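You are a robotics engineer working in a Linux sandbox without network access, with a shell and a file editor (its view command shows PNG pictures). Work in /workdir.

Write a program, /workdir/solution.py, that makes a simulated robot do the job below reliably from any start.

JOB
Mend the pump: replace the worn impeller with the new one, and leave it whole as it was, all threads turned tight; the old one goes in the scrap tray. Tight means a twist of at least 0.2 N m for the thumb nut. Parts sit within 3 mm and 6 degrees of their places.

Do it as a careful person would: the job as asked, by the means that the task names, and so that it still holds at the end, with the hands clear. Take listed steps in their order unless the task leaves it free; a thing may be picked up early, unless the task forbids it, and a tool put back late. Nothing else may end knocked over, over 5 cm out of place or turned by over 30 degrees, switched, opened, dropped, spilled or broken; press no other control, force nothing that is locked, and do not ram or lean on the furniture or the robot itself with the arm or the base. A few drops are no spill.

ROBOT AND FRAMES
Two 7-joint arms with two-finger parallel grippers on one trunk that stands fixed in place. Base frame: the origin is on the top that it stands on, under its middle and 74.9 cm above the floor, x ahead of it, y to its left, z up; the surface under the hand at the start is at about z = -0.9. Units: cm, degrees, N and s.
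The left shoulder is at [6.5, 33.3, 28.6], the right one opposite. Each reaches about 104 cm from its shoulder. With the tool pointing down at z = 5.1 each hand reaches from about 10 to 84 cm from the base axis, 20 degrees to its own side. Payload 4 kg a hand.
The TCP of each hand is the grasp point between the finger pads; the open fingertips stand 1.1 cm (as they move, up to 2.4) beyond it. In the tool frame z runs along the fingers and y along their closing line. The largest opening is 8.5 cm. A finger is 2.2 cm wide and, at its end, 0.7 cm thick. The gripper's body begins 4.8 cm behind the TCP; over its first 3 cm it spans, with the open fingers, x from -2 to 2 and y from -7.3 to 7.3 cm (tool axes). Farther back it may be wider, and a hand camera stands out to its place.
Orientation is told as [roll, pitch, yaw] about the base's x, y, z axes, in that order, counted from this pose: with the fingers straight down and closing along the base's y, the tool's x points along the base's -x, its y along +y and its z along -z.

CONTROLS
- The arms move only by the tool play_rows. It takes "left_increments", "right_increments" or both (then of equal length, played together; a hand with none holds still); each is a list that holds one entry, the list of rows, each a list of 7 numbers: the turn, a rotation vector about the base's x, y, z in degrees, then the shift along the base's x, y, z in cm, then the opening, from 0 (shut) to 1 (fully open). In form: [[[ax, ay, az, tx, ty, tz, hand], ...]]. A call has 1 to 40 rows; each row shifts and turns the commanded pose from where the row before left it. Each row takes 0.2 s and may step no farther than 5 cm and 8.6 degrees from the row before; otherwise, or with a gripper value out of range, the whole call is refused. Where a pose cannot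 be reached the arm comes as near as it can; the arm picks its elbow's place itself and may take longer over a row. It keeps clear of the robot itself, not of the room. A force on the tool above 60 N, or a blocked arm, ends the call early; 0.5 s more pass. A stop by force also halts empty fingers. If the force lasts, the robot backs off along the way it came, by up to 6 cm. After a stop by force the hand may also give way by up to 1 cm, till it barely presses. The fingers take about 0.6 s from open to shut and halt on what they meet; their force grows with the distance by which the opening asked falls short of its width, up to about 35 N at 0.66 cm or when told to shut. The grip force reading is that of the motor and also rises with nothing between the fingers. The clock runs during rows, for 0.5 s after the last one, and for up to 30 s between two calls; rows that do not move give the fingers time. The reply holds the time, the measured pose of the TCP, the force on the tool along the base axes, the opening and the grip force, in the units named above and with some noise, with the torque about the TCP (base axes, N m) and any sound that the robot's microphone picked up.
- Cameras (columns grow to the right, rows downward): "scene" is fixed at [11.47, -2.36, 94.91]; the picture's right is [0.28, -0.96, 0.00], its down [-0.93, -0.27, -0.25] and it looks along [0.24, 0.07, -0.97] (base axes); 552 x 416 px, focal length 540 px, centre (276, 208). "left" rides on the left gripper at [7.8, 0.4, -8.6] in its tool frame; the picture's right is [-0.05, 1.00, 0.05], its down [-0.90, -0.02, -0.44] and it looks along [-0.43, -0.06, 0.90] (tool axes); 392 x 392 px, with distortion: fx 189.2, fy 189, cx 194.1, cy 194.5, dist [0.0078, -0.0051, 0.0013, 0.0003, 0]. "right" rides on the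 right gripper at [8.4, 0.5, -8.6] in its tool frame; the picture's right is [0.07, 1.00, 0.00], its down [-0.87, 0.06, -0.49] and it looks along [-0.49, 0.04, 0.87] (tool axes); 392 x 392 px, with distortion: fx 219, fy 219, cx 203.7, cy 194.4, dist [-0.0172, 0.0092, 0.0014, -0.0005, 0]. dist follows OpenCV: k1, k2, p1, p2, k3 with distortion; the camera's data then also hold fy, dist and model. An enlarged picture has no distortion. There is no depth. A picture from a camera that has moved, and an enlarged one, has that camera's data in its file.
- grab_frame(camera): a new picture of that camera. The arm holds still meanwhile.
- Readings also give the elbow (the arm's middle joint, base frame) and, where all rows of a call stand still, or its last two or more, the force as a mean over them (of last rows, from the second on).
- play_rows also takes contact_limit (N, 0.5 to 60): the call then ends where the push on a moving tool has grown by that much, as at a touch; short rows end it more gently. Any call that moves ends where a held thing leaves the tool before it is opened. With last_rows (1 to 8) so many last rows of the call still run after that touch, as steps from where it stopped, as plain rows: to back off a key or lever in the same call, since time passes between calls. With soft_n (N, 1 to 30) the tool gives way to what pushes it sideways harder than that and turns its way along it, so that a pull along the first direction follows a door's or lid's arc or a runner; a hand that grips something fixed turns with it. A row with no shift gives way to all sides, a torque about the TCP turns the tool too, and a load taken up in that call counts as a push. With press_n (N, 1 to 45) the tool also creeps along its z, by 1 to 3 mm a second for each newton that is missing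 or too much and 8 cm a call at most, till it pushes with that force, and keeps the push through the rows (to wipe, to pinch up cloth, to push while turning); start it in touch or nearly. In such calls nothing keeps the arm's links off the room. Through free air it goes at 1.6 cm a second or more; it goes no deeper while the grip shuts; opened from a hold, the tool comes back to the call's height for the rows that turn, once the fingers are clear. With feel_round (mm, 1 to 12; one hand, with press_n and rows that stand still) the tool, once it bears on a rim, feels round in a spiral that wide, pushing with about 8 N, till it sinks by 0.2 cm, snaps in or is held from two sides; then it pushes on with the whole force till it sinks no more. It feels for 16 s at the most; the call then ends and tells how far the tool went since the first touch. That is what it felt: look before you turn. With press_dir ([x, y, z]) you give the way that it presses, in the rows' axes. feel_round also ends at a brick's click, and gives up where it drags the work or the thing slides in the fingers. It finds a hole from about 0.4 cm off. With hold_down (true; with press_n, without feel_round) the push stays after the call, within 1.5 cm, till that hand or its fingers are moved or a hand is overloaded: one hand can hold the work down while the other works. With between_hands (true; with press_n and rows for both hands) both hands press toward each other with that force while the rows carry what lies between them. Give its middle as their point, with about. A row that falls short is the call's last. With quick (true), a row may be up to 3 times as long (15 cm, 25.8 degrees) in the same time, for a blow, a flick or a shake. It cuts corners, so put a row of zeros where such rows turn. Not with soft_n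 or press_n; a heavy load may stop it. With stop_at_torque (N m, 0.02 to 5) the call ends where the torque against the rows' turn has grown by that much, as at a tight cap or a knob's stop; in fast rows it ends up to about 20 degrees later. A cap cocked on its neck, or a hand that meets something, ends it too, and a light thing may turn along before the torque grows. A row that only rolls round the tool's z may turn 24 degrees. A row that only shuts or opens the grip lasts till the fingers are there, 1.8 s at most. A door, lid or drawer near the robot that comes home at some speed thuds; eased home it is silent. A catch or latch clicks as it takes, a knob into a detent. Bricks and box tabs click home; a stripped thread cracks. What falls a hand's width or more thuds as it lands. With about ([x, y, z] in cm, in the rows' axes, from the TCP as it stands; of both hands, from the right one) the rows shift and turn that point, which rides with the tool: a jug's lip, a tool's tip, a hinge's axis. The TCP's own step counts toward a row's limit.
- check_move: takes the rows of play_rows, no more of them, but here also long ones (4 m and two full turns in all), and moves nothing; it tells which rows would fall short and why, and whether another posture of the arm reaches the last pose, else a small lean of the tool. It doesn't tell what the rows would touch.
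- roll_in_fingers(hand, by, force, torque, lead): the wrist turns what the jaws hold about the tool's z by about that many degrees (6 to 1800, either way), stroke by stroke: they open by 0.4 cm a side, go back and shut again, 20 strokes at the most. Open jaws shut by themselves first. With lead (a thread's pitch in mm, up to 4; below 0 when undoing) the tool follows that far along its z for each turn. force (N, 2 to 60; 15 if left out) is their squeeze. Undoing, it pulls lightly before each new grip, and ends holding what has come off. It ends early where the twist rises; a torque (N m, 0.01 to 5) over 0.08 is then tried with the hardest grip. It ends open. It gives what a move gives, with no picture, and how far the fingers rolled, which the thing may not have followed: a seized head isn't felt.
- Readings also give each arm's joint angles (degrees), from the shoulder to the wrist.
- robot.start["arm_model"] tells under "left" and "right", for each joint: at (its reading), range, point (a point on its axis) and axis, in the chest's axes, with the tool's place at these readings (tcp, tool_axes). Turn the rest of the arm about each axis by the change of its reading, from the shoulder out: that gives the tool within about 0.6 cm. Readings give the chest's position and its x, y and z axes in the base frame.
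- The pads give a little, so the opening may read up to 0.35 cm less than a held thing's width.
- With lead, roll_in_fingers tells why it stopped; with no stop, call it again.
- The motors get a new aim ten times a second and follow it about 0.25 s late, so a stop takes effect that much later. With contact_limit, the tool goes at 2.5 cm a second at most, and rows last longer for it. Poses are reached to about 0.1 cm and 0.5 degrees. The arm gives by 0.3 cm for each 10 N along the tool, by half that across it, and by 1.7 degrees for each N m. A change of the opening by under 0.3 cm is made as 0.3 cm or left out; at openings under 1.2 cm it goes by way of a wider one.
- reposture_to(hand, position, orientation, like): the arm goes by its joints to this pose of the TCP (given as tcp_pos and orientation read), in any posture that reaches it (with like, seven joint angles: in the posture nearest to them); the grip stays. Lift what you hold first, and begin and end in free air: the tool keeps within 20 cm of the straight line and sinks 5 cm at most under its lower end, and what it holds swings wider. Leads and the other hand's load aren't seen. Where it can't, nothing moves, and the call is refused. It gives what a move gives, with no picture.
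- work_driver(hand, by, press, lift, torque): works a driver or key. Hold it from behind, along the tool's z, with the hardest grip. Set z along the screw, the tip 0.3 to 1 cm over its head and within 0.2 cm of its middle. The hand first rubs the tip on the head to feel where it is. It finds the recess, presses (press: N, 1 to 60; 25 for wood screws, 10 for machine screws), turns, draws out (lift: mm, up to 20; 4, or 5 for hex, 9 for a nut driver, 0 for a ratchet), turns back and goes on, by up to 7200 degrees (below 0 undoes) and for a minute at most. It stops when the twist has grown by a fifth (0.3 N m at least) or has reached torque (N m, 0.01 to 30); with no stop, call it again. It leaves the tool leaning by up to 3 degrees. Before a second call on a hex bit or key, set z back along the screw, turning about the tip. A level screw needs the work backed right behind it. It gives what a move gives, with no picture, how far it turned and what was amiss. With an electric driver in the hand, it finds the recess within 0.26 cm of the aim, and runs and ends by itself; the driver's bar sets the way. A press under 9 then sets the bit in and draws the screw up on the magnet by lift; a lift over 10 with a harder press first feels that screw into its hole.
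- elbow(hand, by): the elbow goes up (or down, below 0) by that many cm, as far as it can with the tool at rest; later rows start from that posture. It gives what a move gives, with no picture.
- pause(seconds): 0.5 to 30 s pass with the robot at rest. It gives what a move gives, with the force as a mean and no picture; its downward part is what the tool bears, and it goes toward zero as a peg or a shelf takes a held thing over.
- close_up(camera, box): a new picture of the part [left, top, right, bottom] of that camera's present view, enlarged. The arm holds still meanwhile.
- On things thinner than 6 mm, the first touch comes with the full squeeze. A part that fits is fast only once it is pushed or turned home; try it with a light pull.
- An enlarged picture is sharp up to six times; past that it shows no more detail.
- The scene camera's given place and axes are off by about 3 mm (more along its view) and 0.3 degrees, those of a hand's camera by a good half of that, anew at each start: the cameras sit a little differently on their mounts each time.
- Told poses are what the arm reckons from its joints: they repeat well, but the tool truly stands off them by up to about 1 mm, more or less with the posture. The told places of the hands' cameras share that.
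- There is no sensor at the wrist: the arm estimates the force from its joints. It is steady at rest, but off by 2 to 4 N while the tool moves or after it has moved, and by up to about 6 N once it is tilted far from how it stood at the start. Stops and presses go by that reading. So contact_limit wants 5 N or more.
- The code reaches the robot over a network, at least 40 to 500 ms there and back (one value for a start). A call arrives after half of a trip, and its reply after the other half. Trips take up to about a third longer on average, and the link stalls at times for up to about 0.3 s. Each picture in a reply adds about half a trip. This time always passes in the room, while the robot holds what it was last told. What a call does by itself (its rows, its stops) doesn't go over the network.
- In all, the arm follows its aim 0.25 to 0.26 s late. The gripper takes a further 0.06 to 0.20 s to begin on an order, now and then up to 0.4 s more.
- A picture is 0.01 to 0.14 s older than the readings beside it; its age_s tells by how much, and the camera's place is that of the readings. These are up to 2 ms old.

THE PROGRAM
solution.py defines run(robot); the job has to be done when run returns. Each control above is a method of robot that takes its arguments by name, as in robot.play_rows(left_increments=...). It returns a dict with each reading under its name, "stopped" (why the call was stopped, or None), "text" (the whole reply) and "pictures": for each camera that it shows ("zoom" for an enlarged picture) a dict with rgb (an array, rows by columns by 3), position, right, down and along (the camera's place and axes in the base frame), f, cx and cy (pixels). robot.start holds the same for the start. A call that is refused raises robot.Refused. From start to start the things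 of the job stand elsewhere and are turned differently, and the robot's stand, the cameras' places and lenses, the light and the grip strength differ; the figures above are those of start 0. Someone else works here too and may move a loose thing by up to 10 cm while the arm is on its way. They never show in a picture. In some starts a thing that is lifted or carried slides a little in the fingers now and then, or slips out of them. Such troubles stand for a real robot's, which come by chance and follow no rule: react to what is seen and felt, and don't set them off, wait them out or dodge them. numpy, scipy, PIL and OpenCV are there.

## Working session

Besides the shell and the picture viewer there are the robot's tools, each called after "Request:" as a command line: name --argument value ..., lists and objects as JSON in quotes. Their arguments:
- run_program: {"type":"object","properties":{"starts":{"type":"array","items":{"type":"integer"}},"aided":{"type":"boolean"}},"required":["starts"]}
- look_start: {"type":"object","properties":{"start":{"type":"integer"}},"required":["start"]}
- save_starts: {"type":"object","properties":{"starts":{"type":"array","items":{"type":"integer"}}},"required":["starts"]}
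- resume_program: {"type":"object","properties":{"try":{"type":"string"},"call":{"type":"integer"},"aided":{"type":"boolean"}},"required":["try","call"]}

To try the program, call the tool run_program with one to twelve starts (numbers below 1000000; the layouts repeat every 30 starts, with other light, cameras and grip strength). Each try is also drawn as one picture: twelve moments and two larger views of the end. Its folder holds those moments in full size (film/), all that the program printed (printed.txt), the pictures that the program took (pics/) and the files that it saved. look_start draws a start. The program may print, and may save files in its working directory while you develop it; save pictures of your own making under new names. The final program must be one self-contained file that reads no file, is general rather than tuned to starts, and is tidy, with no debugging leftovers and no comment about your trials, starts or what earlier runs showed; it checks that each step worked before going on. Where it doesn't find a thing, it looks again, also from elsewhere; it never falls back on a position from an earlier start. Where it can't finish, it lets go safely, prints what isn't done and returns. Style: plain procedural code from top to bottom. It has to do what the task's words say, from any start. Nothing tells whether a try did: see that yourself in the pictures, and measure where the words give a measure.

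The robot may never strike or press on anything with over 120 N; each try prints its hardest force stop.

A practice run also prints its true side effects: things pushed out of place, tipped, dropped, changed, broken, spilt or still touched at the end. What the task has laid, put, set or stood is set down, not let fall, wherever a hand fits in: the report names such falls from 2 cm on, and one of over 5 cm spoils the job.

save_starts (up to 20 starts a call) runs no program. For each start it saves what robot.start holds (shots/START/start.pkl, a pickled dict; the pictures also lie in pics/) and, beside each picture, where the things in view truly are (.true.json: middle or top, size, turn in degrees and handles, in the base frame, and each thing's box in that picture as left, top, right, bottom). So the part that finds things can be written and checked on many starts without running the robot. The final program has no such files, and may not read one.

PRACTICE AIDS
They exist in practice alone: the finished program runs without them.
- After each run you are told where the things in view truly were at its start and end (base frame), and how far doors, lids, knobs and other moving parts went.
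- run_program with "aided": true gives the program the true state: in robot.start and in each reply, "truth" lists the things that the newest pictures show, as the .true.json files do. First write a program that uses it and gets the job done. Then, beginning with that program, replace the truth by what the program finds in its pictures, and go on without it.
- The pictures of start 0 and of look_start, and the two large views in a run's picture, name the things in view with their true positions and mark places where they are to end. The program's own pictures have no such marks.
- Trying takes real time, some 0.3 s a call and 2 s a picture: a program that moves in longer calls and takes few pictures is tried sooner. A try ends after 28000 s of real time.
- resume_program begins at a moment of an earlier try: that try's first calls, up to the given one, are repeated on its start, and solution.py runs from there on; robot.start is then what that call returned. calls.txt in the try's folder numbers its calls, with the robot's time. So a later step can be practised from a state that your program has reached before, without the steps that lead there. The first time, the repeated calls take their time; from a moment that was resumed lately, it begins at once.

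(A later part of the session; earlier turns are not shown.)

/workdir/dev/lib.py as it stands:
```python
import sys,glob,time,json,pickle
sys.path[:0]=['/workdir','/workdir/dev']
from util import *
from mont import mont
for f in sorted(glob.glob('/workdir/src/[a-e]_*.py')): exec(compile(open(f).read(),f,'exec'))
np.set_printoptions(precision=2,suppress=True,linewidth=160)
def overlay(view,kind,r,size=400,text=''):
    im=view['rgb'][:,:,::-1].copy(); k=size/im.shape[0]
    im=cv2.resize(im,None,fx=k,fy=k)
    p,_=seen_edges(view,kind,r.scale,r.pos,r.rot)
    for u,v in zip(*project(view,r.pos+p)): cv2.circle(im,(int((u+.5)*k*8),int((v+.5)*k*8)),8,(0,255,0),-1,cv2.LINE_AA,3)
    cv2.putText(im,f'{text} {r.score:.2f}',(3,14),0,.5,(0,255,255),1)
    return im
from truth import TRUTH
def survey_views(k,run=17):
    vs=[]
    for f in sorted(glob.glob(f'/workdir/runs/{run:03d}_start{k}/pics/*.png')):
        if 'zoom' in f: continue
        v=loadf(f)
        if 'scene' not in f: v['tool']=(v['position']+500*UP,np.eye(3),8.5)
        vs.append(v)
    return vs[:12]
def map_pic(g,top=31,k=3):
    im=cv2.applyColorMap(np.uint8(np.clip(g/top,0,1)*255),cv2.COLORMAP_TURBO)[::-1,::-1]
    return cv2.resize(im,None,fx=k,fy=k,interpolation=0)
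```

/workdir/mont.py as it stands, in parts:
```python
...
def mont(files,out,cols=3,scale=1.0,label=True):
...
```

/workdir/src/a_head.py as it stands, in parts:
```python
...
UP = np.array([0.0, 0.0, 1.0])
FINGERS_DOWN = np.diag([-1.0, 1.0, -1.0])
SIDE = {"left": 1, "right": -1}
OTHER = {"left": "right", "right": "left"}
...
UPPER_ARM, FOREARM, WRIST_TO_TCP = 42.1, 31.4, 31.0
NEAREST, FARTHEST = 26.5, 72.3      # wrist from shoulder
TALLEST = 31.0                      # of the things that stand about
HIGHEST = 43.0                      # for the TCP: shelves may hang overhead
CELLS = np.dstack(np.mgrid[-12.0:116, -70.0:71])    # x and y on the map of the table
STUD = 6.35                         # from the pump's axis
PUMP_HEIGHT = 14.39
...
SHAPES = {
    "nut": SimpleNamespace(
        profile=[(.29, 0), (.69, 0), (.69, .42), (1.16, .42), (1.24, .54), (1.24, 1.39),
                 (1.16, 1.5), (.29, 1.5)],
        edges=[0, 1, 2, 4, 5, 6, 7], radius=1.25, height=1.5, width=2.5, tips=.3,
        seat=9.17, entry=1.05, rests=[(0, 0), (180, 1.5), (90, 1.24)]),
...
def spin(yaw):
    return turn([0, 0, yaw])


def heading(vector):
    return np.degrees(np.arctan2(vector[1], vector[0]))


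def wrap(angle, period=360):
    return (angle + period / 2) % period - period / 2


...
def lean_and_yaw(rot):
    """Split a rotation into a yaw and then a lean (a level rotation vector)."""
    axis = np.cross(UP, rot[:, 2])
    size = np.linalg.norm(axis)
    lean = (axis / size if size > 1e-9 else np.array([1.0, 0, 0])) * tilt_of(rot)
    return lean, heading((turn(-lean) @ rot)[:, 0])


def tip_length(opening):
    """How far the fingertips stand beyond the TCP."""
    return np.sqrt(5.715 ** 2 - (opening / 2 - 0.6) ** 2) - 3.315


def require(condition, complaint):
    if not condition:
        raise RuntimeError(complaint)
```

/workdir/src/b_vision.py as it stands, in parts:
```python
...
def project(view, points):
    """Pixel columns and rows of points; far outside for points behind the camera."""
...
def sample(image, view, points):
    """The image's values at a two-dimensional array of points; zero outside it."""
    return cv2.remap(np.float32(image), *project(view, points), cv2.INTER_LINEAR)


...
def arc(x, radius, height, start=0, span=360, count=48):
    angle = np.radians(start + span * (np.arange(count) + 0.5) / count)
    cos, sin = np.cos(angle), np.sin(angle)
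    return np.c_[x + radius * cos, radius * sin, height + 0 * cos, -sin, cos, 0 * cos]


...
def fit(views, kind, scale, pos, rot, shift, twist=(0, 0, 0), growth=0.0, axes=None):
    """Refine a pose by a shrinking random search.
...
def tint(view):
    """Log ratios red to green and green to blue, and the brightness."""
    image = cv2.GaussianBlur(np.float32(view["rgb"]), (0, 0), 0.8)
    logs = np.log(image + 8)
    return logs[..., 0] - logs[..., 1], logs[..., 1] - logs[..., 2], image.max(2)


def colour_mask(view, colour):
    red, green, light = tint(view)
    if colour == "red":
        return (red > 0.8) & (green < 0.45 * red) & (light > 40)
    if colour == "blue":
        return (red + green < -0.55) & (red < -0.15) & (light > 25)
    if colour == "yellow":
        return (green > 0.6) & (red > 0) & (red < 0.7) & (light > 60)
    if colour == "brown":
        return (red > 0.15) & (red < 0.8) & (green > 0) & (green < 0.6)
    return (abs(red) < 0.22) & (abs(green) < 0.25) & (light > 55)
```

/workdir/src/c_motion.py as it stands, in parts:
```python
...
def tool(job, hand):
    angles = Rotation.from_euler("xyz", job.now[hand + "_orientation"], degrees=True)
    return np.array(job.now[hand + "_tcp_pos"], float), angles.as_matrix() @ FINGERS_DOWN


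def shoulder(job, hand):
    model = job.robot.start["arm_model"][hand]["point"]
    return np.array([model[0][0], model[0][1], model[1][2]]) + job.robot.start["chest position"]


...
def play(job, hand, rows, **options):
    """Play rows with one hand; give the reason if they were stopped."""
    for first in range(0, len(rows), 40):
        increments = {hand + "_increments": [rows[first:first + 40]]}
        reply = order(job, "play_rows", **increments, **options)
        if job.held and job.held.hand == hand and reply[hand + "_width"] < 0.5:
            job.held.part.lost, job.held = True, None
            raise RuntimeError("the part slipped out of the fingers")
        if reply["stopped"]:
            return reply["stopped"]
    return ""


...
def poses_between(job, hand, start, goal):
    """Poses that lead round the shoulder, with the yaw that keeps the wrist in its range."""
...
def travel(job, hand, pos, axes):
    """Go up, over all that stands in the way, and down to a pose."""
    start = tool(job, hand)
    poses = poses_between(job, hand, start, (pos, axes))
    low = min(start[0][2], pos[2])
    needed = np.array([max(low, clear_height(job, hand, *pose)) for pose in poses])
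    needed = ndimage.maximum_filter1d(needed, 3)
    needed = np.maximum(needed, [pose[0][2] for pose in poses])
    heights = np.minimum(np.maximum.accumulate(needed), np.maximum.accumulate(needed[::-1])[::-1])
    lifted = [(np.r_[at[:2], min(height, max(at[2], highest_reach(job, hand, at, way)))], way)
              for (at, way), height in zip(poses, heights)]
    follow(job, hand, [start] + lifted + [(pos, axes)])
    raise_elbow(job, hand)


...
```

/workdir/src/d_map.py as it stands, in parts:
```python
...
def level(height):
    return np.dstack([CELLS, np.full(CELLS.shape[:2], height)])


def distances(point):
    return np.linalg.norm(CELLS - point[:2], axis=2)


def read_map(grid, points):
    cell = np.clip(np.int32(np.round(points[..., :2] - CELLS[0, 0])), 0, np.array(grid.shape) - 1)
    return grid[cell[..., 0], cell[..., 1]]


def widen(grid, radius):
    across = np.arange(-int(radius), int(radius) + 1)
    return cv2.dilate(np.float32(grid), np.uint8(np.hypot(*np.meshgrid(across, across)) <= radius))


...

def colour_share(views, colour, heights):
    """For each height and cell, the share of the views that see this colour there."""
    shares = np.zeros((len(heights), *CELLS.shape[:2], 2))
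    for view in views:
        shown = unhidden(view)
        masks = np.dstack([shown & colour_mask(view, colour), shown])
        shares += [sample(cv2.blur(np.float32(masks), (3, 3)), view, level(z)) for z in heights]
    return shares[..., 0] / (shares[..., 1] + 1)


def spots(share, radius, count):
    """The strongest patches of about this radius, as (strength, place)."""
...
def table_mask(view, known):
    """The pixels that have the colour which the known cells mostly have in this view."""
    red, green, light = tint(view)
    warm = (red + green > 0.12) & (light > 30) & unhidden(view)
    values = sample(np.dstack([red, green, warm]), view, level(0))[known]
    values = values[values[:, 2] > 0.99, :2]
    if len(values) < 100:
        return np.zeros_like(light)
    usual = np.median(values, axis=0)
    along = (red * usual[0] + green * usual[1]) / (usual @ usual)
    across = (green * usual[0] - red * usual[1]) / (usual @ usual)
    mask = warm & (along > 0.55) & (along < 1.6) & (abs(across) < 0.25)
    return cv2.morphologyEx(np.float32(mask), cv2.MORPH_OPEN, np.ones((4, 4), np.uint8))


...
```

View /workdir/m0.png

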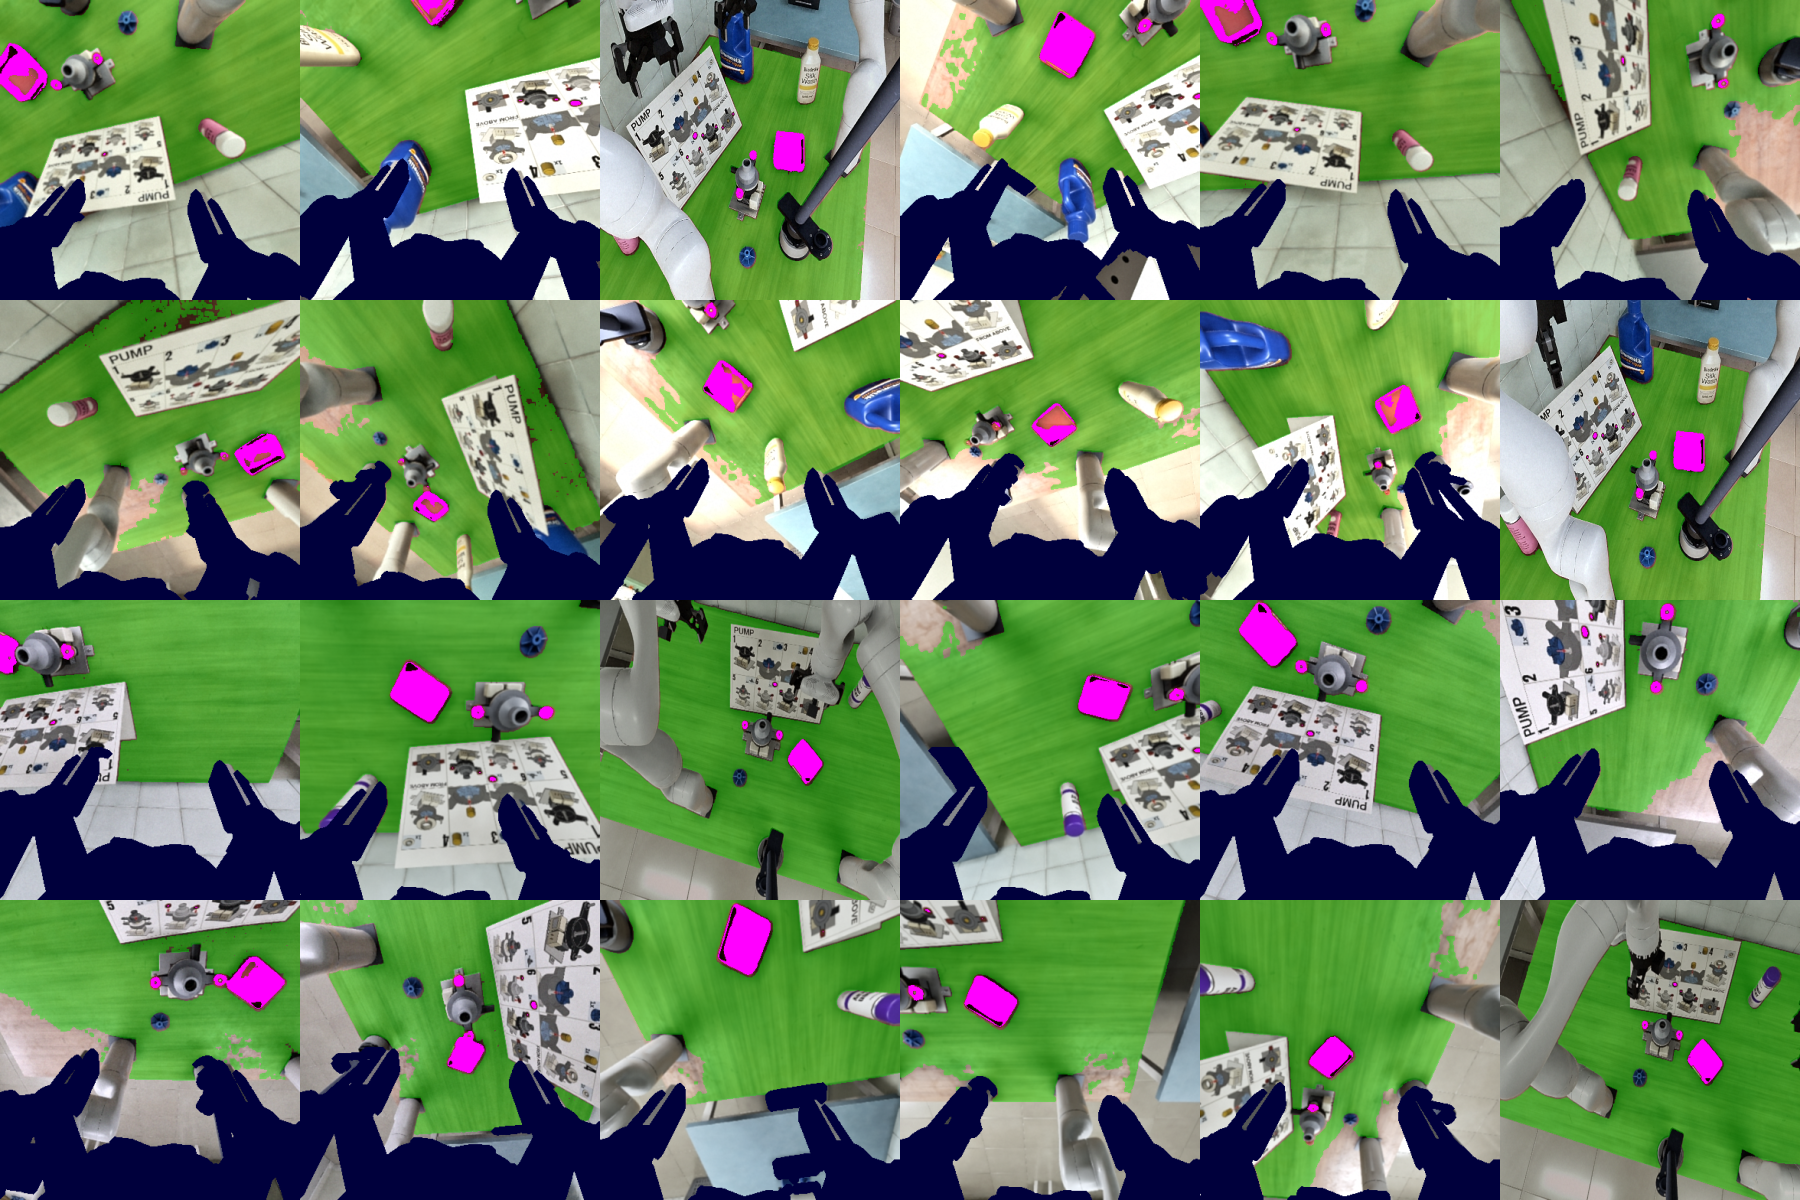

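```bash
cd /workdir; python3 - <<'E'
s=open('src/b_vision.py').read()
s=s.replace('''        return (red > 0.8) & (green < 0.45 * red) & (light > 40)
''','''        least = np.clip(np.percentile(red, 85) + 0.25, 0.55, 0.9)
        return (red > least) & (green < 0.5 * red) & (light > 40)
''')
open('src/b_vision.py','w').write(s)
s=open('src/d_map.py').read()
s=s.replace('''    return cv2.morphologyEx(np.float32(mask), cv2.MORPH_OPEN, np.ones((4, 4), np.uint8))
''','''    return np.float32(ndimage.binary_dilation(ndimage.binary_erosion(mask, iterations=2)))
''')
s=s.replace('''def colour_share(views, colour, heights):
    """For each height and cell, the share of the views that see this colour there."""
    shares = np.zeros((len(heights), *CELLS.shape[:2], 2))
''','''def colour_share(views, colour, height):
    """For each cell, the share of the views that see this colour at that height over it."""
    shares = 0
''').replace('''[sample(cv2.blur(np.float32(masks), (3, 3)), view, level(z)) for z in heights]''','''sample(cv2.blur(np.float32(masks), (3, 3)), view, level(height))''')
s+='''def find_pump(job):
    """The best fit of the closed pump to two red spots at the height of its nuts."""
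    nuts = spots(colour_share(job.views, "red", 10.5) * (job.inside > 3), 1.3, 8)
    fits = []
    for (_, one), (_, two) in combinations(nuts, 2):
        scale = np.linalg.norm(one - two) / (2 * STUD)
        pos = np.r_[(one + two) / 2, SHAPES["cover"].seat * scale - 0.5]
        if 0.85 < scale < 1.3 and read_map(job.heights, pos) > 8:
            rot = spin(heading(one - two))
            fits.append(fit(job.views, "closed pump", scale, pos, rot, (.4, .4, .6), (0, 0, 4), .03))
    pump = max(fits, key=lambda found: found.score, default=None)
    require(pump and pump.score > 0.08, "the pump isn't seen")
    outlets = pump.pos + pump.scale * np.array([[(1.7, 6, -1.7), (-1.7, -6, -1.7)]]) @ pump.rot.T
    light = np.array([sample(tint(view)[2], view, outlets)[0] for view in job.views])
    job.pump_rot = pump.rot @ spin(180 * light[light.min(1) > 0].sum(0).argmin())
    job.scale = pump.scale
    job.pump = pump.pos - SHAPES["cover"].seat * pump.scale * UP


def find_tray(job, views):
    trays = spots(colour_share(views, "red", 1.5) * (job.inside > 0), 6, 1)
    require(trays and trays[0][0] > 0.2, "the scrap tray isn't seen")
    return trays[0][1]


def footprint(job, part):
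    """The cells under a part."""
    shape = SHAPES[part.kind]
    cells = distances(middle_of(job, part)) < shape.radius * job.scale + 0.4
    if part.kind == "cover":
        x, y = np.moveaxis((CELLS - part.pos[:2]) @ part.rot[:2, :2] / job.scale, 2, 0)
        cells |= (abs(x) < 7.5) & (abs(y) < 1.3) & (distances(part.pos) < 9)
    return cells


def middle_of(job, part):
    return part.pos + part.rot[:, 2] * SHAPES[part.kind].height * job.scale / 2


def obstacles(job, *left_out):
    """The height of all that stands on the table; the job's things as they are now."""
    grid = np.where(job.heights > 0, job.heights, -9.0)
    grid[distances(MAST) < 4] = 2 * HIGHEST
    things = [("tray", distances(job.tray) < 8.3, 3.2)]
    x, y = np.moveaxis((CELLS - job.pump[:2]) @ job.pump_rot[:2, :2] / job.scale, 2, 0)
    things += [("pump", cells, height * job.scale) for cells, height in (
        ((abs(x) < 5.7) & (abs(y) < 5.2), 0.5),                 # plate
        ((abs(x) < 4) & (y > -6.5) & (y < 0), 5.6),             # motor
        ((abs(x - 1.7) < 1.1) & (y > 0) & (y < 7.2), 8.1),      # outlet
        ((abs(x) < 7.7) & (abs(y) < 1.4), 10.7),                # ears and nuts
        (np.hypot(x, y) < 4, 10.6),                             # housing
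        (np.hypot(x, y) < 2.8 * (job.parts["cover"].place == "pump"), PUMP_HEIGHT))]
    things += [(part.name, footprint(job, part), 2 * (middle_of(job, part)[2] - job.pump[2]))
               for part in job.parts.values() if part.place == "table"]
    for name, cells, height in things:
        if name not in left_out:
            grid[cells] = np.maximum(grid[cells], job.pump[2] + height)
    return grid


# ---------------------------------------------------------------- planning

def arm_joints(job, hand, pos, axes):
    """Shoulder, elbow and wrist, with the elbow up."""
    base, wrist = shoulder(job, hand), pos - WRIST_TO_TCP * axes[:, 2]
    span = np.linalg.norm(wrist - base)
    along = (wrist - base) / span
    upward = UP - along * along[2]
    ahead = np.clip((UPPER_ARM ** 2 - FOREARM ** 2 + span ** 2) / (2 * span), 0, UPPER_ARM)
    rise = np.sqrt(UPPER_ARM ** 2 - ahead ** 2) / np.linalg.norm(upward)
    return base, base + ahead * along + rise * upward, wrist


def body_points(job, hand, pos, axes, opening):
    """Points on the underside of the gripper, its camera and the arm."""
    half = opening / 2
    corners = [(x * across, y, z) for x in (1, -1) for across, y, z in (
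        (1.1, half + .7, tip_length(opening)), (1.1, half + 1.35, 0), (1.5, half + 2.2, -2.5),
        (1.9, half + 3, -3.2), (2, min(half + 4.5, 7.3), -5.5), (2, 1.5, -4.8))]
    corners += [(6.5, 1.6, -8.5), (10, 1.6, -8.5), (-5.3, 2, -8.5), (8.4, 4.6, -14), (4, 4.6, -14)]
    corners += [(x, 3.3, z) for x in (3.3, -3.3) for z in (-18, -25)]
    corners = np.vstack([corners, np.multiply(corners, (1, -1, 1))])
    base, elbow, wrist = arm_joints(job, hand, pos, axes)
    links = np.vstack([np.linspace((base + elbow) / 2, elbow, 5), np.linspace(elbow, wrist, 7)])
    across = np.cross(UP, wrist - base)
    across *= 4 / np.linalg.norm(across)
    return np.vstack([pos + corners @ axes.T] + [links + side * across - 5 * UP for side in (1, 0, -1)])


def clear_height(job, hand, pos, axes, grid):
    """The height of the TCP at which the arm and its load pass over all below."""
    points = body_points(job, hand, pos, axes, job.now[hand + "_width"])
    points = np.vstack([points, pos + 2.4 * axes[:, 2]])
    if job.held and job.held.hand == hand:
        load = job.scale * rim_points(job.held.part.kind) @ job.held.rot.T + job.held.pos
        points = np.vstack([points, pos + load @ axes.T])
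    return pos[2] + np.max(np.maximum(read_map(grid, points), 0) - points[:, 2]) + 2


def rim_points(kind):
    """Points all round a part, in its own frame."""
    lines = [arc(0, *corner, count=12) for corner in SHAPES[kind].profile]
    if kind == "cover":
        lines += [arc(x, 1, 0, count=6) for x in (STUD, -STUD)]
    return np.vstack(lines)[:, :3]


def margins(job, *left_out):
    """The obstacles, ever wider, each with the cost of coming that near."""
    grid = obstacles(job, *left_out)
    return [(widen(grid, radius), cost) for radius, cost in ((0, 8), (1.5, 3), (3, 1), (5, .3))]


def pose_cost(job, hand, pos, axes, opening, zones, swing=0):
    """How awkward a pose is, with the tool also rolled by swing to either side."""
    if swing:
        return max(pose_cost(job, hand, pos, axes @ spin(roll), opening, zones)
                   for roll in np.linspace(-swing, swing, 5))
    base, elbow, wrist = arm_joints(job, hand, pos, axes)
    reach = np.linalg.norm(wrist - base)
    twist = abs(wrap(lean_and_yaw(axes @ FINGERS_DOWN)[1] + 180 - heading(wrist - base)))
    if (not NEAREST < reach < FARTHEST or twist > 158 or np.linalg.norm((pos - base)[:2]) < 22
            or (wrist - elbow) @ axes[:, 2] < -0.3 * FOREARM):
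        return np.inf
    points = body_points(job, hand, pos, axes, opening)
    if points[:, 2].min() < job.pump[2] + 0.05:
        return np.inf
    cost = 0.5 * (twist / 130) ** 4 + 0.08 * max(0, 33 - reach, reach - 66)
    for grid, weight in zones:
        cost += weight * np.sqrt(np.clip(read_map(grid, points) + 0.5 - points[:, 2], 0, 1).sum())
    return cost


def cheapest(options, complaint):
    """The rest of the option that begins with the lowest cost."""
    best = min(options, key=lambda option: option[0], default=[np.inf])
    require(np.isfinite(best[0]), complaint)
    return best[1:]


def make_room(job, hand, pos):
    """Move the other hand aside, over the table, if it is near this arm's way."""
    other, base = OTHER[hand], shoulder(job, OTHER[hand])
    way = [at[:2] for at, _ in poses_between(job, hand, tool(job, hand), (pos, tool(job, hand)[1]))]
    busy = np.linspace(np.broadcast_to(shoulder(job, hand)[:2], (len(way), 2)), way, 8)
    here = tool(job, other)[0]
    places = [np.r_[(base + spin(angle * SIDE[other]) @ [radius, 0, 0])[:2], HIGHEST]
              for radius in (24, 32, 42) for angle in range(-20, 81, 20)]
    options = []
    for at in [here] + [at for at in places if read_map(job.inside, at) > 9]:
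        arm = np.linspace(base[:2], at[:2], 6)
        gap = np.linalg.norm(busy.reshape(-1, 1, 2) - arm, axis=2).min()
        if at is here and gap > 27:
            return
        options.append((0.05 * np.linalg.norm(at - here) - min(gap, 34), at))
    at, = cheapest(options, "there is no room for the other arm")
    if at is not here:
        travel(job, other, at, spin(heading(at - base) + 180) @ FINGERS_DOWN)


def go(job, hand, pos, axes):
    make_room(job, hand, pos)
    job.hand = hand
    travel(job, hand, pos, axes)


'''
open('src/d_map.py','w').write(s)
s=open('src/c_motion.py').read()
s=s.replace('''    needed = np.array([max(low, clear_height(job, hand, *pose)) for pose in poses])
''','''    grid = widen(obstacles(job), 3) if job.mapped else np.full(CELLS.shape[:2], TALLEST)
    needed = np.array([max(low, clear_height(job, hand, *pose, grid)) for pose in poses])
''')
s=s.replace('''def shoulder(job, hand):
    model = job.robot.start["arm_model"][hand]["point"]
    return np.array([model[0][0], model[0][1], model[1][2]]) + job.robot.start["chest position"]
''','''def shoulder(job, hand):
    model = job.start["arm_model"][hand]["point"]
    return np.array([model[0][0], model[0][1], model[1][2]]) + job.start["chest position"]
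''')
s=s.replace("job.held.part.lost, job.held = True, None",'''job.held.part.pos, job.held.part.place, job.held = tool(job, hand)[0], "lost", None''')
open('src/c_motion.py','w').write(s)
s=open('src/a_head.py').read()
s=s.replace("CELLS =","MAST = np.array([-6.0, 0.0])        # of the scene camera\nCELLS =")
open('src/a_head.py','w').write(s)
E
grep -h "roll_in\|rolled\|stopped" runs/01[45]_start0/printed.txt | cut -c1-400 | head -20; cat dev/x1.py; python3 - <<'E'
import os; os.chdir('/workdir')
exec(open('dev/lib.py').read())
ims=[]
for k in (1,14,10,27,28,13):
    v=survey_views(k)[-1]; im=v['rgb'][:,:,::-1].copy()
    for x,c in ((0,(0,255,0)),(-6,(0,0,255))):
        for z in range(0,60,5):
            u,w=project(v,np.array([x,0,z])); cv2.circle(im,(int(u),int(w)),2,c,-1)
    ims.append(im)
mont(ims,'m0.png',3)
E
```

```text
roll t 790.1 [32.24, -0.47, 10.8] [0.0, 0.0, -136.5] F [-0.1, 0.2, 0.6] T [0.12, -0.11, 0.0] w 3.71 g 0.1 j7 45.0  ['fingers rolled: 120.0', 'strokes: 2']
roll t 802.0 [32.21, -0.48, 10.78] [0.0, -0.1, -138.6] F [-0.2, 0.1, -0.3] T [0.01, -0.12, -0.03] w 3.64 g 0.1 j7 43.2 the twist at the wrist rose to the torque asked for ['fingers rolled: 0.0', 'strokes: 2']
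def run(robot):
    S['robot']=robot; S['h']='left'; note(robot.pause(seconds=0.5)); S['wleft']=8.5
    Z=np.array([0,0,1.])
    def el(h,t): r=S['r']; print(t,np.round(r[h+'_elbow']).astype(int),int(r[h+'_joint angles'][6]),end='|')
    go([40,16,42],down(0))
    S['h']=h='right'
    def fine(p,R=None):
        for k in range(2): r=go(p,R,hold=1)
        return r
    for name,P,z,w,rad,y in (('cover',[20,4.1,0],5.1,5,9,-98),('nut',[22,-4.9,0],2.3,4,3,-90),('ring',[26.1,22.8,0],2.4,6,6,-90),('cap',[16.9,19.3,0],2.2,3.2,3,-90)):
        P=np.array(P)
        go(P+[0,0,20],down(y),w=w); zoom(h,P,rad); go(P+[5,0,z+6]); zoom(h,P,rad); go(P+[-5,0,z+6]); zoom(h,P,rad); go(P+[0,7,z+6]); zoom(h,P,rad)
        fine(P+(z+4)*Z); zoom(h,P,rad); go(P+z*Z,step=0.4,contact_limit=8); go(w=0,hold=2); zoom(h,P,rad); go(P+22*Z)
        go([35,8,25],down(-90)); Rh=Rot.from_euler('x',90,degrees=True).as_matrix()@down(-90)
        go([35,12,25],Rh); zoom('left',[35,14,25],rad)
        if name=='nut':
            go([40,0,50],h='left'); zoom('left',[35,0,25],16); go(R=Rot.from_euler('x',90,degrees=True).as_matrix()@down(-180)); zoom('left',[35,0,25],16); go(R=Rh); go([40,16,42],h='left')
        go([35,12,32],Rot.from_euler('x',120,degrees=True).as_matrix()@down(-90)); zoom('left',[35,14,33],rad)
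        go([35,8,25],down(-90)); go(P+22*Z,down(y)); go(P+(z+1)*Z); go(P+(z-0.5)*Z,step=0.2,contact_limit=6); go(w=w,hold=2); go(P+20*Z)
    go([30,28,58],down(90),h='left',tag=None); el('left','idle')
    for P in ([30,-5,20],[55,5,30]):
        print()
        go(P,down(-120))
        for y in (-120,-60,-180,-60,-180,-120,0,-120,0,-120,-240,-120): go(P,down(y)); el(h,y)
```

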